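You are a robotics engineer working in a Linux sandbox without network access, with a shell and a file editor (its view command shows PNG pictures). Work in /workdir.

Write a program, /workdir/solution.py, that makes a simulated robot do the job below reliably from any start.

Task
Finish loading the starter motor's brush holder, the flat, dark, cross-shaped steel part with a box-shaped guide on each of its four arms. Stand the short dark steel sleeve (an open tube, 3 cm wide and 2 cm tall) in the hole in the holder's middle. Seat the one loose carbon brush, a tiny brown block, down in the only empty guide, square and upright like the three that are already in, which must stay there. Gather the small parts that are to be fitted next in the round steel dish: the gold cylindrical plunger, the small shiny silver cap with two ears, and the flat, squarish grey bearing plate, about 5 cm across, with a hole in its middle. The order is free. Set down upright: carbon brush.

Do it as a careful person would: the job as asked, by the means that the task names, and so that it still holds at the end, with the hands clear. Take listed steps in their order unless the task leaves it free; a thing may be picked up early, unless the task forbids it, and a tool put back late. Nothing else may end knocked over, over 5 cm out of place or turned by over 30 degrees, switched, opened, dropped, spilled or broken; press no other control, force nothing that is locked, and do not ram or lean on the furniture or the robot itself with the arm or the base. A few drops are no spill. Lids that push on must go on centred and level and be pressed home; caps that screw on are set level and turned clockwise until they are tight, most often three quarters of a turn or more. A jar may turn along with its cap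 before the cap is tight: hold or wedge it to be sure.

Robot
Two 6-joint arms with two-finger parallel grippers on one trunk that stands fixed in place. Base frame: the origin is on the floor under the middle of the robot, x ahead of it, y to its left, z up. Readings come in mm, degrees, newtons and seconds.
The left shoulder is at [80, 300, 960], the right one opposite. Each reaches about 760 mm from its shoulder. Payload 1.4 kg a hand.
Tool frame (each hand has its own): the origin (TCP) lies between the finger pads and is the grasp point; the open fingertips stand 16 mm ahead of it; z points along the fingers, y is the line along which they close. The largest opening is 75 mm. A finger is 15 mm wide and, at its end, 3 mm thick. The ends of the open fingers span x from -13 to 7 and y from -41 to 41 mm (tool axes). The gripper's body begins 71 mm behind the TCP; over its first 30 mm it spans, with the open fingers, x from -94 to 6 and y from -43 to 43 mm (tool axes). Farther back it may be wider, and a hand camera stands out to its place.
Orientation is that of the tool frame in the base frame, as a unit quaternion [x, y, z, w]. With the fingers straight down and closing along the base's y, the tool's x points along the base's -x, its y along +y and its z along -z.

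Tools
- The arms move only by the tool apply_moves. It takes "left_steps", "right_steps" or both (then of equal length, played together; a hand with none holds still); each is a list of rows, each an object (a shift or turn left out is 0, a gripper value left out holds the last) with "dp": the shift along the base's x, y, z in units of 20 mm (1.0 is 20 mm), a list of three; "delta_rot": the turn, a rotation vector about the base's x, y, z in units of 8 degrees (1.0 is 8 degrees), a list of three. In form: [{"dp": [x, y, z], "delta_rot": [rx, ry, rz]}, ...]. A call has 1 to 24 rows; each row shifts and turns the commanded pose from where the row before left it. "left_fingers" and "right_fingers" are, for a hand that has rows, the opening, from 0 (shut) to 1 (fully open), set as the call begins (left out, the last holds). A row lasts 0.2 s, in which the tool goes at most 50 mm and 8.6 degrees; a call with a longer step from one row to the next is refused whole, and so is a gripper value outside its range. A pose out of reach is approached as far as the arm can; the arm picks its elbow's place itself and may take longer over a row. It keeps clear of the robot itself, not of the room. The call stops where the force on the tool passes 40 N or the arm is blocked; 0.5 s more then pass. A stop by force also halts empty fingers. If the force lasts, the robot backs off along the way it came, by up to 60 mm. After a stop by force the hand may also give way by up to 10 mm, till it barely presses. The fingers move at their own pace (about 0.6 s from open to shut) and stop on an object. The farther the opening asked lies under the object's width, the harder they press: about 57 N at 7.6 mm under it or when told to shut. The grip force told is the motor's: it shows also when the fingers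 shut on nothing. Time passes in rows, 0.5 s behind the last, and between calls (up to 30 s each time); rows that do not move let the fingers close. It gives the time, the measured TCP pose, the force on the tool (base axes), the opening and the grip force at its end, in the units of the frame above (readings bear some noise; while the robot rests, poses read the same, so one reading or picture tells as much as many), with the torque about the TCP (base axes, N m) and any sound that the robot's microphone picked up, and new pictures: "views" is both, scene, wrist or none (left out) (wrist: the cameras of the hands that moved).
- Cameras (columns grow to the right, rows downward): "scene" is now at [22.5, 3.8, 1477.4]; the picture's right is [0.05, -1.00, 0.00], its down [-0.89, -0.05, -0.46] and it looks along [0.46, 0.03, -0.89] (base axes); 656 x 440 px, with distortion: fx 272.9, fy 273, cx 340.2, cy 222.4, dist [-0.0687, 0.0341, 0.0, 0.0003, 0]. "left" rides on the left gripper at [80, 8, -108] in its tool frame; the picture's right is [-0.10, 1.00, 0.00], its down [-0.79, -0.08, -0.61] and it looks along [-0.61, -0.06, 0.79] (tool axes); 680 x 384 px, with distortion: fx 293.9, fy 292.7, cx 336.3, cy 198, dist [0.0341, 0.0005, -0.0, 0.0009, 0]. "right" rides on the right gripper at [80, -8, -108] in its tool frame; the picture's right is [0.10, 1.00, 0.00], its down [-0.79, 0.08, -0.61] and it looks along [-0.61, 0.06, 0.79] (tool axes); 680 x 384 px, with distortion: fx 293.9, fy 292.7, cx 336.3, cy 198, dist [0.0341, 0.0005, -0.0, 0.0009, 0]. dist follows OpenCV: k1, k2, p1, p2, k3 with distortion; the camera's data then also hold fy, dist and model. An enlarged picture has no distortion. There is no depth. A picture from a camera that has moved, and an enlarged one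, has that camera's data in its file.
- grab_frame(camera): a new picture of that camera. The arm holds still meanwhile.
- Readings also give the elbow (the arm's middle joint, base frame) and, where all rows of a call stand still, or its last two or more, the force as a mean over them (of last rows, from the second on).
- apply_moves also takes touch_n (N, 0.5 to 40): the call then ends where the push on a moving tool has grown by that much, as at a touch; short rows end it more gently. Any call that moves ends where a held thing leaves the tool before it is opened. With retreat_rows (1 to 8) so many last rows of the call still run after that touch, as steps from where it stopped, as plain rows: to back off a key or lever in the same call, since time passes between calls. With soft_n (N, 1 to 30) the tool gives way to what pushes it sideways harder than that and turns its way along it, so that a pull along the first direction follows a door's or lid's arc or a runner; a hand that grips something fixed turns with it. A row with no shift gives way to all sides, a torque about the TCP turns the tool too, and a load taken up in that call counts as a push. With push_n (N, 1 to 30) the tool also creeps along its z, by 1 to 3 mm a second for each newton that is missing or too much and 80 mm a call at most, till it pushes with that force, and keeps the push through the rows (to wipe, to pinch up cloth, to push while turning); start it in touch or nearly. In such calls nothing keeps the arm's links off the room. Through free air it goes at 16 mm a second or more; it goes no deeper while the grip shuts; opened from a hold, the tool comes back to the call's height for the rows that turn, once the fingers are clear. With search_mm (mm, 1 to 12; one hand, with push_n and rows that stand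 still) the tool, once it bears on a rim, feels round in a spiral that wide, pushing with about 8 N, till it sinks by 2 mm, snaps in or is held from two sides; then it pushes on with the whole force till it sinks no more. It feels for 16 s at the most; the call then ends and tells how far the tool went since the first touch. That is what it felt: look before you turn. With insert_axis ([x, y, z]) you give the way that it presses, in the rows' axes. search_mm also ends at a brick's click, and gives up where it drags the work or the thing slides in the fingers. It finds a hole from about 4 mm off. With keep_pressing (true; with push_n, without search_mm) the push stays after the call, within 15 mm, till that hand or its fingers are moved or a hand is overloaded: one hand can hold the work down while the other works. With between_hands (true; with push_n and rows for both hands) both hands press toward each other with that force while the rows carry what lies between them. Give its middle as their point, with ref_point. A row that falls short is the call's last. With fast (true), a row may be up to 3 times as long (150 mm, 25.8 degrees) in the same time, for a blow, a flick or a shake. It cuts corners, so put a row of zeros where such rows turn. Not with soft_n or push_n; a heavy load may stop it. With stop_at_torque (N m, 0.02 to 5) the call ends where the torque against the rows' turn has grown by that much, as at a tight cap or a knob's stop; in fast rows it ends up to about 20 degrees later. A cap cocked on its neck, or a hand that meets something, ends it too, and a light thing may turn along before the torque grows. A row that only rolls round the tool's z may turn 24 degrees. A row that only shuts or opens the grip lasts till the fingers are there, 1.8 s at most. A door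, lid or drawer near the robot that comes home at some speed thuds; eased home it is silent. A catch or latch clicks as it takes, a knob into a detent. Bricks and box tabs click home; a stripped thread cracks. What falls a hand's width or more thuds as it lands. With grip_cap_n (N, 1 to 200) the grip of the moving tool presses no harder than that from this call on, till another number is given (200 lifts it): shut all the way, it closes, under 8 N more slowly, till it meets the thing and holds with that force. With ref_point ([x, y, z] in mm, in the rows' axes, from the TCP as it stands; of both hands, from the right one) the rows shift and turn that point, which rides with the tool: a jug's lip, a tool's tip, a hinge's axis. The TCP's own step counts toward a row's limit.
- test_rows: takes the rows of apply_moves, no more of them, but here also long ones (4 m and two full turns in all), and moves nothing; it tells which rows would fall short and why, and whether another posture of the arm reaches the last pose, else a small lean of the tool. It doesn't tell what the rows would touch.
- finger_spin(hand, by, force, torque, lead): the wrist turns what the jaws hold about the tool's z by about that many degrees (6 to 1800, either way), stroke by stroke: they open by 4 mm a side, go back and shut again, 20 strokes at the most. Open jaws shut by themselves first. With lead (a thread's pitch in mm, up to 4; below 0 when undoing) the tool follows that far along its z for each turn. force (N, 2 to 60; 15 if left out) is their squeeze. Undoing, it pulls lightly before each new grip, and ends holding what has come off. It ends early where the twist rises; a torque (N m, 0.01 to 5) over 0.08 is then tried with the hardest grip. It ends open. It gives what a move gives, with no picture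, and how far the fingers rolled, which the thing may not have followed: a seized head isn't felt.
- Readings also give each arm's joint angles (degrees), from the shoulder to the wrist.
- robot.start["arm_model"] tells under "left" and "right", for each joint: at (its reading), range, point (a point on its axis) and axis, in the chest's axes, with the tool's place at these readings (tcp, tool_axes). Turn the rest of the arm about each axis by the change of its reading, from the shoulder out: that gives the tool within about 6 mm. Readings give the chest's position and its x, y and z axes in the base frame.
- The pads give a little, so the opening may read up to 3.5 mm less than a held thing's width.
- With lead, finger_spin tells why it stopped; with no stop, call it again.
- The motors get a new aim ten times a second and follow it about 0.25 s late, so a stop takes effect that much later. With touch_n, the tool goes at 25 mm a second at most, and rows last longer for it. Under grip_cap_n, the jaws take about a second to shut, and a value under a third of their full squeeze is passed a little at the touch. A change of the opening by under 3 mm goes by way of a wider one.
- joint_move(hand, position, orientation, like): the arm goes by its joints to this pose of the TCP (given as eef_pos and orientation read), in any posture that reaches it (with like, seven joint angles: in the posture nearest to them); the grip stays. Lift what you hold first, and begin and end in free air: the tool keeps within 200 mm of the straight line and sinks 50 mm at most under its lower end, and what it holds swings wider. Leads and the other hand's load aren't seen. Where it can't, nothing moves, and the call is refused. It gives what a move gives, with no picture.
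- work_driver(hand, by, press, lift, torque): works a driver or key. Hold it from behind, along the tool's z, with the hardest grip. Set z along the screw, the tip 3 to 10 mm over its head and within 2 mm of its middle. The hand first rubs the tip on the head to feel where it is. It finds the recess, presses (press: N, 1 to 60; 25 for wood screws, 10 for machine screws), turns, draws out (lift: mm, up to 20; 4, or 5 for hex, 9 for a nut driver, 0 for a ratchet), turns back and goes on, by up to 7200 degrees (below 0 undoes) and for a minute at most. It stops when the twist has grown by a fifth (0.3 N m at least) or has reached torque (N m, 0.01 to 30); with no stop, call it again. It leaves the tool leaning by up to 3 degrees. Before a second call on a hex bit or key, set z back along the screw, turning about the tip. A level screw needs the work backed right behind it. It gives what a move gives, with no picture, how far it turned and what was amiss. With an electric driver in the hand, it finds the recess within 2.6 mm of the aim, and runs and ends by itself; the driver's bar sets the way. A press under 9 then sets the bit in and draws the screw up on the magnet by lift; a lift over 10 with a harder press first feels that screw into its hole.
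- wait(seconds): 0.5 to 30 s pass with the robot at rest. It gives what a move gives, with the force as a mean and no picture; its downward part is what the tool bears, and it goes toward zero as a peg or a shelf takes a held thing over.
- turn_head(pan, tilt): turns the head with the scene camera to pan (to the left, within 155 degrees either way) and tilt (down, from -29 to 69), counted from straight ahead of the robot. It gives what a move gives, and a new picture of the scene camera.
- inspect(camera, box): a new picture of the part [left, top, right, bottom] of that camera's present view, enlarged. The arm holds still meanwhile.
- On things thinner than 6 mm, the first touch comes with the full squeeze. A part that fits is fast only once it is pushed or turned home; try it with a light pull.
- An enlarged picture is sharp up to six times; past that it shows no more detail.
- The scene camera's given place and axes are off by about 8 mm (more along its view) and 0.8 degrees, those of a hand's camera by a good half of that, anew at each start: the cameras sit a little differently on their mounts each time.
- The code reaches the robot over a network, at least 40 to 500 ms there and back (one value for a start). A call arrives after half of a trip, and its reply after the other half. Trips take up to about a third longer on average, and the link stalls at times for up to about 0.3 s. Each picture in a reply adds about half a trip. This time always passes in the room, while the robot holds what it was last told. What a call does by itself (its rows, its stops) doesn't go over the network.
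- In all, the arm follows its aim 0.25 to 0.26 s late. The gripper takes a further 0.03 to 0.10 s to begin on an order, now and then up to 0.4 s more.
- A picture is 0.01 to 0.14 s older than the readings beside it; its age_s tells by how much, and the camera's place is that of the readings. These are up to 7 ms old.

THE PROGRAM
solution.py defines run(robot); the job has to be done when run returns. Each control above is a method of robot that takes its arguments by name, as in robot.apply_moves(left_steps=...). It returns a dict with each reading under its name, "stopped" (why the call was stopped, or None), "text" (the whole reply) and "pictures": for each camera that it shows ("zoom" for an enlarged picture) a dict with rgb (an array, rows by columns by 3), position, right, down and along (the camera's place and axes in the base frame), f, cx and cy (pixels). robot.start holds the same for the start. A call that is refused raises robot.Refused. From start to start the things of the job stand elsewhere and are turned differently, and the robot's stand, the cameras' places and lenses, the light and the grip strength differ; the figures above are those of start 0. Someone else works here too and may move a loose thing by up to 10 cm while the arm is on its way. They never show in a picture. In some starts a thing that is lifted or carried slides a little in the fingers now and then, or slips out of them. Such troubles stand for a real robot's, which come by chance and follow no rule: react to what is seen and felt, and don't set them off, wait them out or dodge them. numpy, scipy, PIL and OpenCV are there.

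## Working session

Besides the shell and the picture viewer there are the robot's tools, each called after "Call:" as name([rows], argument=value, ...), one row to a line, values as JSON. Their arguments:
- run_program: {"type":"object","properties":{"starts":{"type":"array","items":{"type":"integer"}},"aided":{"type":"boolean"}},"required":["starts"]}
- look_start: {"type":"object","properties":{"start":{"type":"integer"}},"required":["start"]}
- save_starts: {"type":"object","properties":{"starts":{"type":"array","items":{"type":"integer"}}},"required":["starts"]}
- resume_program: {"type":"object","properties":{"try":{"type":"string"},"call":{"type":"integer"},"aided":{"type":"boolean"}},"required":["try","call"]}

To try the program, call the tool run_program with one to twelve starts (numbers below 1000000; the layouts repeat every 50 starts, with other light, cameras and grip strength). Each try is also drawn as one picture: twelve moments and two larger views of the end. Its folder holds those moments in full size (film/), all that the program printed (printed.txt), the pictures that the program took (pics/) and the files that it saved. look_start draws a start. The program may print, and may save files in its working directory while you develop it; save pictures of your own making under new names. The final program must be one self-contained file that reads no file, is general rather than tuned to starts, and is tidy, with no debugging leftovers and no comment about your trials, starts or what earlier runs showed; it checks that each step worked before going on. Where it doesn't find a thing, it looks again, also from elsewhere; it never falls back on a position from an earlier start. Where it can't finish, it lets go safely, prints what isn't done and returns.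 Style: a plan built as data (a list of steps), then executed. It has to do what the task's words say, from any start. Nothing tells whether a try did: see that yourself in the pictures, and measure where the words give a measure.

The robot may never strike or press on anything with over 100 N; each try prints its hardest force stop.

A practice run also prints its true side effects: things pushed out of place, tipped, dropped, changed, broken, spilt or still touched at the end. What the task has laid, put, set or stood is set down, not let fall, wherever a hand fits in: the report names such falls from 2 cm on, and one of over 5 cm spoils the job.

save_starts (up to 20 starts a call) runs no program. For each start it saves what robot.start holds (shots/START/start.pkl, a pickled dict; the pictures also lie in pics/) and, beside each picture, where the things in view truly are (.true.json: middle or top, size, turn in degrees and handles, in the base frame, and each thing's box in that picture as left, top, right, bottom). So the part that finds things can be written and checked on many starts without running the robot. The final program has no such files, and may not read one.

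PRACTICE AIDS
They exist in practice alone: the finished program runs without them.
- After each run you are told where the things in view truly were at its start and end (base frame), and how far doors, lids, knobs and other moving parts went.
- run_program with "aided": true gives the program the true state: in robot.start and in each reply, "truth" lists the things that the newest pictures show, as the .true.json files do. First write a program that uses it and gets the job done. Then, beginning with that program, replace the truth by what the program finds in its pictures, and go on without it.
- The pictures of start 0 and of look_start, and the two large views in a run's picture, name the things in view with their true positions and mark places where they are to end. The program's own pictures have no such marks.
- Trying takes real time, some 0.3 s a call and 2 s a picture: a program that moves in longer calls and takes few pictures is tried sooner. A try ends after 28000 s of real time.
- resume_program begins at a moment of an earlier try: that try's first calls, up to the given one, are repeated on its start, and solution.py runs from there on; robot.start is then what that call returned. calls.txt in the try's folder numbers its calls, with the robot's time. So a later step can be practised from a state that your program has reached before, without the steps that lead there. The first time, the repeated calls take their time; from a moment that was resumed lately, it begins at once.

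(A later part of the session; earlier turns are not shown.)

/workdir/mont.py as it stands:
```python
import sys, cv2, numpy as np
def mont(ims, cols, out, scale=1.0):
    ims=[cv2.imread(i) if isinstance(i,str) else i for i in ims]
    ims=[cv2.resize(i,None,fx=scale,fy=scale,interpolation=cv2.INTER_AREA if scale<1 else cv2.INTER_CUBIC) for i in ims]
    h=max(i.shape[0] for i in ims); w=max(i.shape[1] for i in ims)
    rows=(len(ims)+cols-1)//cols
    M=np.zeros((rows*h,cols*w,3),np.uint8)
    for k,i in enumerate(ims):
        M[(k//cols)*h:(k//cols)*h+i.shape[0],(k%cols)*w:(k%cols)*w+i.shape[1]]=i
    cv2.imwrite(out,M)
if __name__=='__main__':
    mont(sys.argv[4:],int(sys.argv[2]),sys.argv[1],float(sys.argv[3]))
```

```bash
cd /workdir && cat src/75_route.py src/80_skill.py src/85_plan.py src/90_dbg.py
```

```text
# ---------------------------------------------------------------- choosing how to hold a thing and where to put it

PICK_SPARE, RELEASE_SPARE = 14.0, 7.0       # mm by which the fingers stand open round a thing
LEANS = (-35, -30, -20, -10, 0, 10, 20, 30, 37, 42, 46, 49)


@dataclass
class Grasp:
    arm: Arm
    tool: np.ndarray        # the tool's pose in the thing's frame
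    width: float
    cost: float


@dataclass
class Seat:
    """A pose for a thing, in the frame of its base (None for the bench)."""
    base: Kind
    offset: np.ndarray
    cost: float = 0.0

    def place(self, places):
        return self.offset if self.base is None else places[self.base] @ self.offset


def over_rim(tool, holder):
    """The tool's pose, raised till the fingertips stay above the holder's guides."""
    return shifted(tool, max(holder[2, 3] + RIM_Z - apply(tool, TIP_CORNERS)[:, 2].min(), 0) * UP)


class Router:
    """Finds the grasp and the seat that suit the arms best."""

    def __init__(self, shop, kind):
        self.shop, self.kind, self.T = shop, kind, shop.places[kind]
        self.terrain, self.lie = shop.terrain(4, without=kind), kind.lie(self.T)
        self.hand = cache(hand_points)

    def grasps(self, lie, stride=1):
        to_thing = inv(self.kind.resting(lie))
        return [Grasp(arm, to_thing @ pinching(point, closing, lean), width, ((lean - self.kind.lean) / 45) ** 2)
                for arm in self.shop.arms for point, closing, width in lie.pinches[::stride] for lean in LEANS]

    def strain(self, grasp, tool, spare):
        strain = grasp.arm.chain.strain(tool)
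        if strain < np.inf and self.terrain.clearance(apply(tool, self.hand(grasp.width + spare))) < -2.5:
            return np.inf
        return strain

    def picking(self, grasp, T):
        tool = T @ grasp.tool
        cost = self.strain(grasp, tool, PICK_SPARE)
        if cost < np.inf:
            sight_line = np.linspace(self.kind.middle(T), apply(tool, grasp.arm.mount[:3, 3]) + 40 * UP, 12)[2:]
            cost += 1.5 * (self.terrain.clearance(sight_line) < 0)
        return cost

    def placing(self, grasp, seat):
        T = seat.place(self.shop.places)
        tool, cost = T @ grasp.tool, seat.cost
        if seat.base is HOLDER:
            tool = over_rim(tool, self.shop.places[HOLDER])
            along, across = tool[:3, 1] @ self.shop.places[HOLDER][:3, :2]
            # Fingers hold the brush across its guide, where the fit is tight, and the sleeve between the guides.
            cost += 2 * abs(along) if self.kind is BRUSH else 1.5 * (along ** 2 - across ** 2) ** 2
        return cost + self.strain(grasp, tool, RELEASE_SPARE)

    def best_pair(self, priced, seats, turning=0.6):
        """The least cost, and its grasp and seat, from (cost, grasp) pairs; turning is the cost of a half turn."""
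        fees = [turning * (np.linalg.norm(gap(seat.place(self.shop.places), self.T)[3:]) / 180) ** 2 for seat in seats]
        pairs = [(price + fee, grasp, seat) for price, grasp in priced for fee, seat in zip(fees, seats)]
        best = np.inf, None, None
        for price, grasp, seat in sorted(pairs, key=lambda pair: pair[0] + pair[2].cost):
            if price + seat.cost >= best[0] - 0.1:
                break
            cost = price + self.placing(grasp, seat)
            if cost < best[0]:
                best = cost, grasp, seat
        return best

    def route(self, seats, tried):
        """A grasp and one of the seats; or a seat on the bench, if it is better to take the thing anew from there.

        Grasps like the tried ones count as worse."""
        picks = []
        for grasp in self.grasps(self.lie):
            detour = np.linalg.norm(gap(self.T @ grasp.tool, grasp.arm.pose)[3:]) / 100
            alike = [other.arm is grasp.arm and np.linalg.norm(gap(other.tool, grasp.tool)[3:]) < 16 for other in tried]
            picks.append((grasp.cost + self.picking(grasp, self.T) + 0.3 * min(detour, 1) + 0.4 * sum(alike), grasp))
        picks = sorted((pick for pick in picks if pick[0] < np.inf), key=lambda pick: pick[0])
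        if not picks:
            raise DeadEnd(f"no hand gets at the {self.kind.name}")
        best = self.best_pair(picks, seats)
        if best[0] > 2.4:
            best = min(best, self.relay(picks, seats), key=lambda route: route[0])
        if best[0] == np.inf:
            raise DeadEnd(f"no hand gets the {self.kind.name} to its place")
        note("route", self.kind.name, round(best[0], 2), best[1].arm.side, "lean", round(np.degrees(np.arcsin(-(self.T @ best[1].tool)[2, 0]))), "closing", round(heading((self.T @ best[1].tool)[:3, 1])), best[2].base and best[2].base.name, best[2].offset[:3, 3], round(heading(best[2].offset[:3, 0])))  #dbg
        return best[1:]

    def relay(self, picks, seats):
        """The best way to a seat on the bench, with the cost of the way on from there."""
        seconds = self.grasps(self.lie, 6 if len(self.lie.pinches) > 4 else 1)
        seconds = sorted(((self.best_pair([(grasp.cost, grasp)], seats, 0)[0], grasp) for grasp in seconds), key=lambda s: s[0])
        firsts = [(price - grasp.cost, grasp) for price, grasp in picks[:4] + picks[4::max(len(picks) // 6, 1)]]
        best = np.inf, None, None
        for seat in self.bench_seats(self.kind.resting(self.lie)):
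            onward = 1.2 + min(price + self.picking(grasp, seat.offset) for price, grasp in seconds[:5])
            if onward + seat.cost < best[0]:
                cost, grasp, _ = self.best_pair(firsts, [seat])
                if onward + cost < best[0]:
                    best = onward + cost, grasp, seat
        return best

    def bench_seats(self, rest):
        """Free places among the things for this one to rest so, the nearest first."""
        here, terrain = self.T[:2, 3], self.shop.terrain(self.kind.radius + 22, without=self.kind)
        for base in set(BASES) & set(self.shop.missing):
            terrain.allow_for(base, self.shop.places[base], 120)
        free = [p for p in product(range(320, 620, 35), range(-400, 401, 35))
                if terrain.clearance(np.array([(*p, BENCH_Z)])) >= 0
                and self.shop.map.is_clear(apply(on_bench(*p), circle(self.kind.radius + 30, 0))).all()]
        return [Seat(None, on_bench(*p, yaw) @ rest, apart(p, here) / 600)
                for p in sorted(free, key=lambda p: apart(p, here)) for yaw in range(0, 360, 30)]

# ---------------------------------------------------------------- picking up and setting down

GRIP_N, SQUEEZE = 20, 7.0       # the grip's force, and by how many mm the fingers are told to shut beyond the thing
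ROOM = {BRUSH: (3.0, 1.3), SLEEVE: (1.4, 1.4)}      # mm to either side in the holder, along its x and y


class Carry:
    """One hand taking one thing from where it is to a seat."""

    def __init__(self, shop, kind):
        self.shop, self.kind = shop, kind
        self.grasp = self.arm = self.seat = None
        self.hold = None        # the thing's pose in the tool frame, while it is held
        self.gripped = None     # the same, as the fingers took it or as it has since slid

    def reach_for(self, seats, tried):
        """Brings a hand above the thing, and settles grasp and seat by what its camera sees there."""
        shop, kind = self.shop, self.kind
        for _ in range(4):
            self.grasp, self.seat = Router(shop, kind).route(seats(shop, kind), tried)
            self.arm = arm = self.grasp.arm
            shop.ready(arm)
            arm.set_fingers(self.grasp.width + PICK_SPARE)
            planned = shop.places[kind]
            shop.move_empty(arm, shifted(planned @ self.grasp.tool, 50 * UP))
            shop.take_bearings(arm)
            shop.sight(arm, kind, 14)
            router = Router(shop, kind)
            cost = router.picking(self.grasp, router.T) + router.placing(self.grasp, self.seat)
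            if cost < np.inf and np.linalg.norm(gap(router.T, planned)[3:]) < 15:
                return
        raise Setback(f"the {kind.name} looks different each time")

    def take(self):
        """Comes down round the thing, grips it and lifts it."""
        shop, kind, arm, grasp = self.shop, self.kind, self.arm, self.grasp
        hover = kind.height + 6
        arm.land(shifted(shop.places[kind] @ grasp.tool, (hover + 4) * UP))
        shop.take_bearings(arm)
        before = shop.places[kind]
        shop.sight(arm, kind, 6)
        if np.linalg.norm(gap(shop.places[kind], before)[3:]) > 15:
            shop.places[kind] = shifted(before, kind.middle(shop.places[kind]) - kind.middle(before))
        goal = shop.places[kind] @ grasp.tool
        on_floor = apply(goal, TIP_CORNERS)[:, 2].min() < kind.footing(shop.places[kind])[2, 3] + 1
        if not arm.settle_on(goal, hover, 3.5 * on_floor, (2.5, 0.9 if self.seat.base is HOLDER else 1.6), 10):
            raise Setback(f"the fingers don't get down round the {kind.name}")
        arm.set_fingers(grasp.width + 1.5, GRIP_N)
        arm.set_fingers(grasp.width - SQUEEZE, GRIP_N)
        note("  width", arm.width, grasp.width)  #dbg
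        if not -3 < arm.width - grasp.width < 2:
            raise Setback(f"the {kind.name} is not properly between the fingers")
        # The pads have centred the thing and turned it flat against them.
        planned = inv(grasp.tool)
        self.hold = self.gripped = nudged(planned, gap(inv(arm.pose) @ shop.places[kind], planned) * (1, 0, 1, 0, 1, 0))
        shop.inside[kind] = None
        arm.rise(20)
        self.look_at_load()

    def gripping(self):
        return self.hold is not None and self.arm.width > self.grasp.width - SQUEEZE + 3

    def look_at_load(self):
        """Finds how the thing now sits in the fingers: it may slide and swing along the pads."""
        kind, arm = self.kind, self.arm
        if not self.gripping():
            raise Setback(f"the {kind.name} has slipped out")
        T, others = arm.pose @ self.gripped, [arm.fingers()]
        view = arm.close_up(kind.middle(T), 2 * kind.radius + 14)
        closing, along = arm.pose[:3, 1], unit(np.cross(arm.pose[:3, 1], UP))
        axes = np.array([along, np.cross(UP, along), UP]).T

        def best_of(shifts, drops, swings, slack):
            starts = [nudged(T, np.r_[shift * along - drop * UP, swing * closing]) for shift, drop, swing in product(shifts, drops, swings)]
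            return max((fit_shape(view, kind.shape, start, slack, kind.grain * np.array([2, 1.4, 1, 0.7, 0.5]), others, T, axes)
                        for start in starts), key=lambda fit: fit.score)

        fit = best_of((0, -1.5, 1.5, -3, 3), (0,), (0,), (3, 0.2, 0.7, 0.3, 1.5, 0.3))
        if fit.score < 0.5:
            slid = best_of((0, -3, 3, -6, 6), (0, 3), (0, -12, 12, -25, 25), (6, 0.2, 3, 0.3, 20, 0.3))
            note("  slid?", round(fit.score, 2), round(slid.score, 2), gap(inv(arm.pose) @ slid.T, self.hold))  #dbg
            if slid.score > fit.score + 0.1:
                fit, self.gripped = slid, inv(arm.pose) @ slid.T
        note("  load", kind.name, round(fit.score, 2), round(fit.shown), gap(inv(arm.pose) @ fit.T, self.gripped), arm.width, versus(self.shop, kind, fit.T))  #dbg
        show(view, "held " + kind.name, (kind.shape, fit.T, others))  #dbg
        if fit.score > self.shop.SEEN:
            self.hold = inv(arm.pose) @ fit.T
        self.shop.places[kind] = arm.pose @ self.hold
        swing = np.linalg.norm(gap(self.hold, inv(self.grasp.tool))[3:])
        if self.seat.base is HOLDER and (fit.score < self.shop.SEEN or swing > 10):
            raise Setback(f"the {kind.name} sits askew in the fingers")

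    def goal(self, lift=None):
        """The tool's pose with the thing on its seat, or lift mm above the top of its base."""
        T, base = self.seat.place(self.shop.places), self.seat.base
        if lift is not None:
            top = BENCH_Z if base is None else self.shop.places[base][2, 3] + base.height
            T = shifted(T, (top + lift - self.kind.footing(T)[2, 3]) * UP)
        return T @ inv(self.hold)

    def bring(self):
        """Carries the thing above its seat, high enough to pass the seat's base even if that has been moved."""
        shop, kind, arm, base = self.shop, self.kind, self.arm, self.seat.base
        terrain = shop.terrain(14, without=kind)
        for roaming in set(BASES) & {base, *shop.missing}:
            terrain.allow_for(roaming, shop.places[roaming], 110)
        arm.travel(self.goal(14), terrain, np.vstack([hand_points(arm.width), apply(self.hold, kind.bulk)]), 12)
        if base is not None:
            self.look_at_seat(14)

    def look_at_seat(self, reach):
        self.look_at_load()
        self.shop.take_bearings(self.arm)
        self.shop.places[self.kind] = self.arm.pose @ self.hold
        self.shop.sight(self.arm, self.seat.base, reach)

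    def set_down(self):
        if self.seat.base is HOLDER:
            return self.insert()
        goal = self.goal()
        if not self.arm.settle_on(goal, 18, 2.5, (5, 3.5), 3) and gap(self.arm.pose, goal)[2] > 14:
            raise Setback(f"the {self.kind.name} doesn't get down to its place")

    def off_seat(self):
        """How far the thing is beside its seat in the holder, as a share of the room it has there, and how far above."""
        miss = gap(inv(self.shop.places[HOLDER]) @ self.arm.pose @ self.hold, self.seat.offset)
        note("   off seat", miss)  #dbg
        return np.hypot(*(miss[:2] / ROOM[self.kind])), miss[2]

    def insert(self):
        """Lines the thing up over the holder and lowers it in; where it catches, lifts it and lines it up anew."""
        shop, kind, arm = self.shop, self.kind, self.arm
        rim = RIM_Z - self.seat.offset[2, 3]
        arm.land(self.goal(6))
        for _ in range(20):
            arm.land(self.goal(6), 0.5)
            self.look_at_seat(4)
            if self.off_seat()[0] > 1.1:
                continue
            arm.land(self.goal(-6), 0)
            aside, above = self.off_seat()
            if aside > 1.2 or above > rim - 1.8:
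                continue
            arm.press_down(shifted(over_rim(self.goal(), shop.places[HOLDER]), -2 * UP))
            self.look_at_seat(4)
            aside, above = self.off_seat()
            # The guide holds a brush as soon as it is under the rim; the sleeve has still to clear the floor plate.
            if (aside < 1.3 and above < rim - 2.5) if kind is BRUSH else (aside < 0.8 and above < 5):
                return
        raise Setback(f"the {kind.name} doesn't go in")

    def let_go(self):
        """Opens the fingers and draws the hand up."""
        shop, kind, arm = self.shop, self.kind, self.arm
        arm.set_fingers(self.grasp.width + RELEASE_SPARE, GRIP_N)
        T, self.hold = arm.pose @ self.hold, None
        shop.put(kind, kind.settled(T, shop.floor_at(kind, kind.middle(T))[2]))
        arm.rise(50)

    def look_at_result(self):
        self.shop.take_bearings(self.arm)
        if self.seat.base is HOLDER:
            self.shop.sight(self.arm, HOLDER, 4)
            self.shop.sight(self.arm, self.kind, 5, (1.5, 4 if self.kind is SLEEVE else 1))
        else:
            self.shop.sight(self.arm, self.kind, 14, (2.5, 1))

    def give_up(self):
        """Leaves the hand empty and raised; what it still holds is set down on the bench."""
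        for _ in range(3 if self.arm else 0):
            with suppress(Setback):
                self.arm.rest()
                if self.gripping():
                    self.put_aside()
                else:
                    self.withdraw()
                return
        if self.gripping():
            with suppress(Setback):
                self.arm.press_down(shifted(self.arm.pose, (BENCH_Z - (self.arm.pose @ self.hold)[2, 3]) * UP))
            with suppress(Setback):
                self.withdraw()

    def put_aside(self):
        shop, kind, arm = self.shop, self.kind, self.arm
        arm.rise(max(BENCH_Z + 27 - (arm.pose @ self.hold)[2, 3], 0))
        shop.places[kind] = arm.pose @ self.hold
        router, grasp = Router(shop, kind), replace(self.grasp, tool=inv(self.hold))
        _, _, self.seat = router.best_pair([(0, grasp)], router.bench_seats(kind.resting(router.lie)))
        if self.seat is None:
            raise DeadEnd(f"there is no room for the {kind.name} on the bench")
        self.bring()
        self.set_down()
        self.let_go()

    def withdraw(self):
        if self.hold is not None:
            self.shop.places[self.kind], self.hold = self.arm.pose @ self.hold, None
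            self.shop.lose(self.kind)
        self.arm.set_fingers(self.grasp.width + PICK_SPARE, GRIP_N)
        self.arm.rise(max(BENCH_Z + 70 - self.arm.pose[2, 3], 0))

# ---------------------------------------------------------------- the job

def guide_seats(shop, kind):
    return [Seat(HOLDER, GUIDE @ spin(a)) for a in (0, 180)]


def bore_seats(shop, kind):
    return [Seat(HOLDER, spin(a)) for a in ALL_ROUND]


def dish_seats(slot):
    """Free places on the dish's floor, as near to the slot as may be."""
    def seats(shop, kind):
        terrain, rest, found = shop.terrain(3, without=kind), kind.resting(kind.lie(shop.places[kind])), []
        spots = sorted((p for p in product(range(-32, 33, 4), repeat=2) if np.hypot(*p) < 34), key=lambda p: apart(p, slot))
        body = np.vstack([apply(rest, kind.bulk * (share, share, 1)) for share in (0.3, 0.6, 1.0)]) * (1, 1, 0)
        for yaw in range(0, 360, 20):
            for spot in spots:
                footing = pose((*spot, DISH_FLOOR_Z)) @ spin(yaw)
                if terrain.clearance(apply(shop.places[DISH] @ footing, body)) > -3:
                    found.append(Seat(DISH, footing @ rest, apart(spot, slot) / 20))
                    break
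        return found
    return seats


def in_dish(T):
    return np.hypot(*T[:2, 3]) < 50


def in_guide(T):
    along, across, rise = np.abs(gap(T, GUIDE)[:3])
    return along < 4 and across < 2.5 and rise < 3 and angle_between(T[:3, 2], UP) < 8 and abs(wrap(heading(T[:3, 0]), 90)) < 12


def in_bore(T):
    return np.hypot(*T[:2, 3]) < 2.1 and T[2, 3] < 2.2 and angle_between(T[:3, 2], UP) < 3.5


@dataclass(eq=False)
class Step:
    words: str
    kind: Kind
    base: Kind
    seats: callable         # gives the poses in the base that the thing may be set down in
    test: callable          # tells from its pose in the base's frame whether it is in its place

    def done(self, shop):
        if shop.inside.get(self.kind) is not self.base or self.base in shop.missing:
            return False
        note("  test", self.kind.name, gap(inv(shop.places[self.base]) @ shop.places[self.kind], np.eye(4)))  #dbg
        return self.test(inv(shop.places[self.base]) @ shop.places[self.kind])


PLAN = (
    Step("lay the bearing plate in the dish", PLATE, DISH, dish_seats((-22, -17)), in_dish),
    Step("lay the cap in the dish", CAP, DISH, dish_seats((30, -14)), in_dish),
    Step("lay the plunger in the dish", PLUNGER, DISH, dish_seats((0, 31)), in_dish),
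    Step("seat the carbon brush in the empty guide", BRUSH, HOLDER, guide_seats, in_guide),
    Step("stand the sleeve in the holder's middle", SLEEVE, HOLDER, bore_seats, in_bore),
)
ROUNDS, ATTEMPTS = 3, 7


def carry_out(shop, step):
    """Works at the step till it is seen to be done, or no way is left."""
    tried = []
    for _ in range(ATTEMPTS):
        carry = Carry(shop, step.kind)
        try:
            shop.make_sure_of(step.base, step.kind)
            if step.done(shop):
                return
            checkpoint(shop)  #dbg
            carry.reach_for(step.seats, tried)
            carry.take()
            carry.bring()
            carry.set_down()
            carry.let_go()
            carry.look_at_result()
        except Setback as trouble:
            print(f"{step.words}: {trouble}")
            note("SETBACK", step.words, trouble)  #dbg
            tried += [carry.grasp] if carry.grasp else []
            carry.give_up()
            shop.stale = True
            if isinstance(trouble, DeadEnd):
                return


def run(robot):
    robot = Recorder(robot)  #dbg
    shop = Workshop(robot)
    for _ in range(ROUNDS):
        for step in PLAN:
            carry_out(shop, step)
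        with suppress(Setback):
            shop.survey()
            shop.make_sure_of(*KINDS)
        undone = [step.words for step in PLAN if not step.done(shop)]
        if not undone:
            break
    with suppress(Setback):
        shop.park()
    print("Not done: " + "; ".join(undone) if undone else "All steps are done.")

import pickle, os, traceback
np.set_printoptions(precision=2,suppress=True,linewidth=250,floatmode='fixed',sign=' ')
DBG=dict(n=0,truth={},log=[],lines=[],t0=time.time(),pics=0,on=False)
TRUE_NAME=dict(zip(KINDS,['brush holder','steel parts dish','solenoid plunger','bearing plate','shaft cap','keeper sleeve','worn carbon brush']))
def note(*a,quiet=False,loud=False):
    s=f"{DBG['n']:3d} "+' '.join(str(x) for x in a if x is not None and not (isinstance(x,str) and not x))
    DBG['lines'].append(s)
    if loud or (not DBG['on'] and not quiet): print(s)
def show(view,tag,*items):
    if not DBG['on']: return
    DBG['views'].append((DBG['n'],tag,view.T,items[0][1],[o[1] for o in items[0][2]] if len(items[0])>2 else []))
    im=cv2.resize(cv2.convertScaleAbs(view.rgb[...,::-1],alpha=1.3),None,fx=1.5,fy=1.5,interpolation=cv2.INTER_CUBIC)
    for it,col in zip(items,[(0,255,0),(0,255,255),(255,255,0),(255,0,255)]*3):
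        P=it[0].seen(it[1],view.eye,it[2] if len(it)>2 else ())[0]
        for u,v in (view.project(P)+.5)*1.5-.5 if len(P) else ():
            if abs(u)<1e4 and abs(v)<1e4: cv2.circle(im,(int(u*16),int(v*16)),14,col,-1,cv2.LINE_AA,4)
    cv2.putText(im,f"{DBG['n']} {tag}",(5,25),0,.9,(255,255,0),2)
    cv2.imwrite(f"o{DBG['n']:03d}_{tag.replace(' ','_')}.jpg",im)
def lie_no(kind,T):
    k=kind.lies.index(kind.lie(T));return f"LIE{k}" if k else ""
def versus(shop,kind,T):
    t=DBG['truth'].get(TRUE_NAME[kind])
    if not t or 'centre' not in t: return ''
    return f"| true-est {np.r_[np.array(t['centre'][:2])-T[:2,3],t['foot_top_z'][0]-T[2,3],wrap(t.get('yaw',0)-heading(T[:3,0]))]}"
class Recorder:
    def __init__(self,robot):
        self.r=robot;self.start=robot.start;self.Refused=robot.Refused;self.keep('start',{},robot.start)
    def keep(self,name,kw,r):
        for t in r.get('truth') or []: DBG['truth'][t['name']]=t
        r=dict(r)
        if r.get('pictures'):
            DBG['pics']+=1
            r['pictures']={k:dict(p,rgb=cv2.imencode('.png',np.ascontiguousarray(p['rgb']))[1]) for k,p in r['pictures'].items()}
        DBG['log'].append((name,kw,r))
    def __getattr__(self,name):
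        def call(**kw):
            r=getattr(self.r,name)(**kw);DBG['n']+=1;self.keep(name,kw,r);return r
        return call
_run=run
def run(robot):
    DBG.update(on=True,views=[],n=0,log=[],lines=[],truth={},t0=time.time(),pics=0)
    try: _run(robot)
    except Exception: note('CRASH',traceback.format_exc()[-900:],loud=True)
    finally:
        note('calls',DBG['n'],'pics',DBG['pics'],'wall',round(time.time()-DBG['t0']),'cpu',round(time.process_time()),loud=True)
        open('notes.txt','w').write('\n'.join(DBG['lines'])+'\n');pickle.dump(DBG['log'],open('log.pkl','wb'));pickle.dump(DBG['views'],open('views.pkl','wb'))
def checkpoint(shop):
    if not DBG['on']: return
    arms=[dict(error=a.chain.error,doubt=a.chain.doubt,last=a.chain.last_fixed,q=a.q,aim=a.aim,mount=a.mount,width=a.width,calibrated=a.calibrated) for a in shop.arms]
    pickle.dump(dict(arms=arms,places={k.name:T for k,T in shop.places.items()},map=(shop.map.image,shop.map.cover),head=(shop.head_pose,shop.head_error,shop.clear_to),clear=shop.map.clear,inside={k.name:b and b.name for k,b in shop.inside.items()}),open(f"cp{DBG['n']}.pkl",'wb'))
def restore(robot,run,n):
    d=f'/workdir/runs/{run}';c=pickle.load(open(f'{d}/cp{n}.pkl','rb'));S=pickle.load(open(d+'/log.pkl','rb'))[0][2]
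    for p in S['pictures'].values():p['rgb']=cv2.imdecode(p['rgb'],1)
    robot=Recorder(robot);robot.start=S;robot.keep('start',{},S);DBG['log']=DBG['log'][-1:];shop=Workshop(robot);DBG['n']=n
    for a,s in zip(shop.arms,c['arms']):
        a.chain.error,a.chain.doubt,a.chain.last_fixed,a.q,a.aim,a.mount,a.width,a.calibrated=s.values()
    shop.places={k:c['places'][k.name] for k in KINDS if k.name in c['places']}
    shop.map=BenchMap.__new__(BenchMap);shop.map.image,shop.map.cover=c['map'];shop.head_pose,shop.head_error,shop.clear_to=c['head']
    N={k.name:k for k in KINDS};shop.inside={N[k]:N.get(b) for k,b in c.get('inside',{}).items()};shop.stale=False;shop.map.clear=c['clear']
    return shop
```

```bash
cd /workdir && grep -n "\.tilt\|rests(" src/*.py | cut -c1-170; cat fake.py; cat build.py; cat nts.py; cat dev.py
```

```text
src/44_parts.py:157:    def rests(self, lies, facing=0.0, cant=0.0):
src/70_shop.py:108:                           HOLDER.rests(HOLDER.lies), count=2)
src/70_shop.py:136:            fit, view = recognise(kind, self.windows(views, blobs), kind.rests(kind.lies[:1], self.facing(kind)),
src/70_shop.py:197:        rests = [shifted(T, -footing[:3, 3]), *kind.rests(lies, heading(footing[:3, 0]))]
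src/70_shop.py:246:                fit, _ = recognise(kind, windows, kind.rests(kind.lies, self.facing(kind), cant), slack, self.hiding(arm, kind),
# offline dry run: ideal arm, true places, no pictures -> tests planner and motion code
from dev import *
import json,sys
class Fake:
    class Refused(Exception):pass
    def __init__(s,S):
        s.start=S;s.T={h:pose(S[h+'_eef_pos'],Rotation.from_quat(S[h+'_orientation']).as_matrix()) for h in('left','right')};s.w={h:75 for h in s.T};s.rows=0;s.calls=0;s.held=0
        s.C={h:Chain(S,h) for h in s.T};s.min3=99
    def apply_moves(s,**kw):
        h='left' if 'left_steps' in kw else 'right';assert 1<=len(kw[h+'_steps'])<=24;s.calls+=1
        for r in kw[h+'_steps']:
            st=np.r_[np.array(r['dp'])*20,np.array(r['delta_rot'])*8];assert np.linalg.norm(st[:3])<=50 and np.linalg.norm(st[3:])<=8.6
            s.T[h]=nudged(s.T[h],st);s.rows+=1;q=s.C[h].inverse(s.T[h]);s.min3=min(s.min3,q[2])
        if h+'_fingers' in kw:s.w[h]=max(kw[h+'_fingers']*75,s.held)
        return {h+'_eef_pos':s.T[h][:3,3],h+'_orientation':Rotation.from_matrix(s.T[h][:3,:3]).as_quat(),h+'_gripper_width':s.w[h],'stopped':None}
def truth(n):
    tr={}
    for f in glob.glob(f'shots/{n}/pics/*.true.json'):
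        J=json.load(open(f));J=J if isinstance(J,list) else J.get('things',J)
        for x in J:tr[x['name']]=x
    return tr
if __name__=='__main__':
  Arm.PLAY=Arm.PLAY*0
  Workshop.take_bearings=lambda *a:None;Workshop.sight=lambda *a:True;Carry.look_at_load=lambda s:None
  Carry.insert=lambda s:s.arm.land(s.goal(-3))
  lines=[]
  import dev
  dev.note=lambda *a,**k:lines.append(a) if a[0]=='route' else None
  for n in map(int,sys.argv[1:]):
    S=pickle.load(open(f'shots/{n}/start.pkl','rb'));tr=truth(n)
    if any(TRUE_NAME[k] not in tr for k in KINDS):print(n,'not all shown');continue
    R=Fake(S);shop=Workshop(R);shop.park();t=time.time();out=[]
    for a in shop.arms:a.calibrated=True
    for k in KINDS:x=tr[TRUE_NAME[k]];T=on_bench(*x['centre'][:2],x.get('yaw',0));shop.put(k,shop.oriented(k,None,T) if k is DISH else T)
    for step in PLAN:
        for _ in range(3):
            c=Carry(shop,step.kind)
            try:
                c.reach_for(step.seats,[]);R.held=c.grasp.width;c.take();c.bring();c.set_down();R.held=0;c.let_go();a=lines[-1]
                out.append(f"{a[1].split()[-1][:5]}:{a[3][0]}{a[5]}/{a[2]:.1f}"+('' if c.seat.base else '>'))
                if c.seat.base:break
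            except Setback as e:out.append('!'+str(e));break
    print(n,*out,f'| {R.calls}c j3>{R.min3:.0f} {time.time()-t:.0f}s',all(s.done(shop) for s in PLAN))
import glob,sys
final='final' in sys.argv
out=''
for f in sorted(glob.glob('/workdir/src/*.py')):
    if final and 'dbg' in f: continue
    out+=''.join(l for l in open(f) if not (final and '#dbg' in l)).rstrip('\n')+'\n\n'
out=out.rstrip('\n')+'\n'
if final: out=out.replace('import time\n','')
for a in sys.argv[1:]:
    if a.endswith('.py'): out+='\n'+open(a).read()
compile(out,'solution.py','exec');open('/workdir/solution.py','w').write(out);print(out.count('\n'),'lines')
# nt.py RUN FROM TO [regex] : compact notes
import sys,re
run,a,b=sys.argv[1],int(sys.argv[2]),int(sys.argv[3]);pat=sys.argv[4] if len(sys.argv)>4 else '.'
for l in open(f'/workdir/runs/{run}/notes.txt'):
    m=re.match(r' *(\d+) ',l)
    if m and a<=int(m[1])<=b and 'follow' not in l and re.search(pat,l):
        l=re.sub(r'-?\d+\.\d+(?=[ \]])(?![^\[]*\[)' ,lambda m:m[0],l)
        l=re.sub(r'\[([^\]]*)\]',lambda m:'['+' '.join(f'{float(x):.1f}'.replace('-0.0','0').replace('.0','') for x in m[1].split())+']' if re.fullmatch(r'[-\d. ]+',m[1]) else m[0],l)
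        print(re.sub(' +',' ',l).strip().replace('carbon ','').replace('bearing p','p').replace('brush holder','holder').replace('true-est','t')[:150])
import glob,pickle,os
for _f in sorted(glob.glob('/workdir/src/*.py')): exec(compile(open(_f).read(),_f,'exec'))
from mont import mont
np.set_printoptions(precision=2,suppress=True,linewidth=200,floatmode='fixed',sign=' ')
def draw(view,items,z=2,crop=None,gain=1.4):
    im=cv2.resize(cv2.convertScaleAbs(view.rgb[...,::-1],alpha=gain),None,fx=z,fy=z,interpolation=cv2.INTER_CUBIC);allp=[]
    for it,col in zip(items,[(0,255,0),(0,255,255),(255,255,0),(255,0,255),(0,0,255),(255,128,0)]*3):
        P=it[0].seen(it[1],view.eye,it[2] if len(it)>2 else ())[0]
        if not len(P):continue
        uv=(view.project(P)+.5)*z-.5;allp.append(uv)
        for u,v in uv:
            if abs(u)<1e4 and abs(v)<1e4: cv2.circle(im,(int(u*16),int(v*16)),12,col,-1,cv2.LINE_AA,4)
    if crop:
        c=np.vstack(allp);c=(c.min(0)+c.max(0))/2
        im=cv2.getRectSubPix(im,crop,(float(c[0]),float(c[1])))
    return im
def load(run):
    d=sorted(glob.glob(f'/workdir/runs/{run}*'))[0];L=pickle.load(open(d+'/log.pkl','rb'))
    for n,kw,r in L:
        for p in (r.get('pictures') or {}).values():p['rgb']=cv2.imdecode(p['rgb'],1)
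    return L
def looks(run,tag=None,L=None):
    """yields n,tag,view,fitT,others(T list),truth for the close-ups of a run"""
    d=sorted(glob.glob(f'/workdir/runs/{run}*'))[0];L=L or pickle.load(open(d+'/log.pkl','rb'));tr={};at=[];w=[];W={}
    for n,kw,r in L:
        for t in r.get('truth') or []: tr[t['name']]=t
        W.update({k:v for k,v in r.items() if k.endswith('gripper_width')})
        at.append(dict(tr));w.append(W.get(kw.get('camera','')+'_gripper_width'))
    for n,tg,VT,T,oth in pickle.load(open(d+'/views.pkl','rb')):
        if tag and tg!=tag: continue
        p=dict(L[n][2]['pictures']['zoom']);p['rgb']=cv2.imdecode(p['rgb'],1);v=View(p);v.T=VT;v.width=w[n]
        yield n,tg,v,T,oth,at[n]
```

```bash
cd /workdir && cat t32.py t33.py t26.py; ls runs | tail -30; nproc; free -g; df -h /workdir | tail -1
```

```text
exec(open('dev.py').read())
import sys
for d in sys.argv[1:]:
  for n,tg,v,T,oth,tr in looks(d,'sleeve'):
    t=tr['keeper sleeve'];h=tr['brush holder']
    if apart(t['centre'],h['centre'])>6: continue
    H=[o for o in oth[1:] if apart(o[:3,3],T[:3,3])<8][0]
    others=[(finger_solids(v.width),oth[0]),(HOLDER.shape,H)];top=apply(T,17.5*UP);T0=pose(top-17.5*UP)
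    out=[]
    for a in [None]+list(range(0,360,45)):
        S=T0 if a is None else pose(top,rot(6*rot((0,0,a))[:,0]))@pose(-17.5*UP)
        f=fit_shape(v,SLEEVE.shape,S,(2,2,1.5,4,4,8),(0.9,0.7,0.5,0.4),others)
        out.append((f.score*100,angle_between(f.T[:3,2],UP),gap(f.T,H)[:3]))
    print(d,n,t['tilt'],t['foot_top_z'],' '.join(f'{s:.0f}/{a:.1f}' for s,a,_ in out),max(out,key=lambda o:o[0])[2])
exec(open('dev.py').read())
import sys
ims=[]
for d in sys.argv[1:]:
  for n,tg,v,T,oth,tr in looks(d):
    if not tg.startswith('drop'):continue
    kind=[k for k in KINDS if k.name==tg[5:]][0];t=tr[TRUE_NAME[kind]];D=tr['steel parts dish'];ind=apart(D['centre'],t['centre'])<60
    if not ind and t['tilt']<5 and kind is not PLUNGER: continue
    c=np.r_[t['centre'][:2],800+13*ind];o=[]
    for cant in (0,24):
        t0=time.time();f,_=recognise(kind,[(v,c,20)],kind.rests(kind.lies,0,cant),(2+cant/12,1+cant/3),(),3*len(kind.lies))
        o.append(f"{f.score:.2f} {lie_no(kind,f.T)} tilt {angle_between(f.T[:3,2],UP):.0f} {time.time()-t0:.1f}s")
        if cant==0 or f.score>best.score+.05:best=f
    print(d,kind.name,ind,t['tilt'],*o,sep=' | ');ims.append(cv2.resize(draw(v,[(kind.shape,best.T)],1.5),None,fx=.42,fy=.42,interpolation=cv2.INTER_AREA))
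ims+=[0*ims[0]]*4;cv2.imwrite('v/a.jpg',np.vstack([np.hstack(ims[i:i+4]) for i in range(0,len(ims)-4,4)]))
import pickle,sys
L=pickle.load(open(f'runs/{sys.argv[1]}/log.pkl','rb'))
last=None
for i,(n,kw,r) in enumerate(L):
    if i<int(sys.argv[3]):continue
    for t in r.get('truth') or []:
        if t['name'] in sys.argv[2].split(','):
            s=str({k:v for k,v in t.items() if k in('name','centre','foot_top_z','yaw','tilt')})
            if s!=last: print(i,n,s)
            last=s
014_start16
014_start17
014_start4
014_start7
014_start8
014_start9
015_start11
015_start14
016_start13
016_start4
017_start11
017_start13
017_start14
017_start16
017_start17
017_start27
018_start50
018_start52
018_start55
018_start59
018_start61
018_start63
018_start64
018_start67
019_start50
019_start51
019_start52
019_start53
019_start54
019_start57
2
               total        used        free      shared  buff/cache   available
Mem:               3           0           3           0           0           3
Swap:              0           0           0
/dev/vda        252G  3.9G   78G   5% /
```

```bash
cd /workdir && sed -i 's/shop=Workshop(R);shop.park()/shop=Workshop(R);shop.map=type("M",(),dict(is_clear=lambda s,p:np.ones(len(p),bool)))();shop.park()/' fake.py && timeout 500 python fake.py 0 3 13 16 27; python build.py
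```

```text
0 plate:l0/0.3 cap:r46/1.4 plung:l20/0.3 brush:r-20/0.5 sleev:r-20/0.4 | 72c j3>56 3s True
3 plate:l30/0.9 cap:r42/1.3 plung:l30/0.8 brush:r0/1.1 sleev:r-30/0.5 | 75c j3>44 2s True
13 plate:l20/0.4 cap:l37/0.9 plung:l20/0.7 brush:r-35/0.8 sleev:r-35/1.3 | 70c j3>47 2s True
16 plate:l20/0.4 cap:r37/1.0 plung:l20/0.5 brush:r20/1.5 sleev:r-30/0.4 | 74c j3>57 2s True
27 plate:l30/1.2 cap:r49/2.9> cap:l42/1.2 plung:l30/1.3 brush:r30/2.3> brush:r-35/1.0 sleev:r37/2.2 | 104c j3>39 7s True
1894 lines
```

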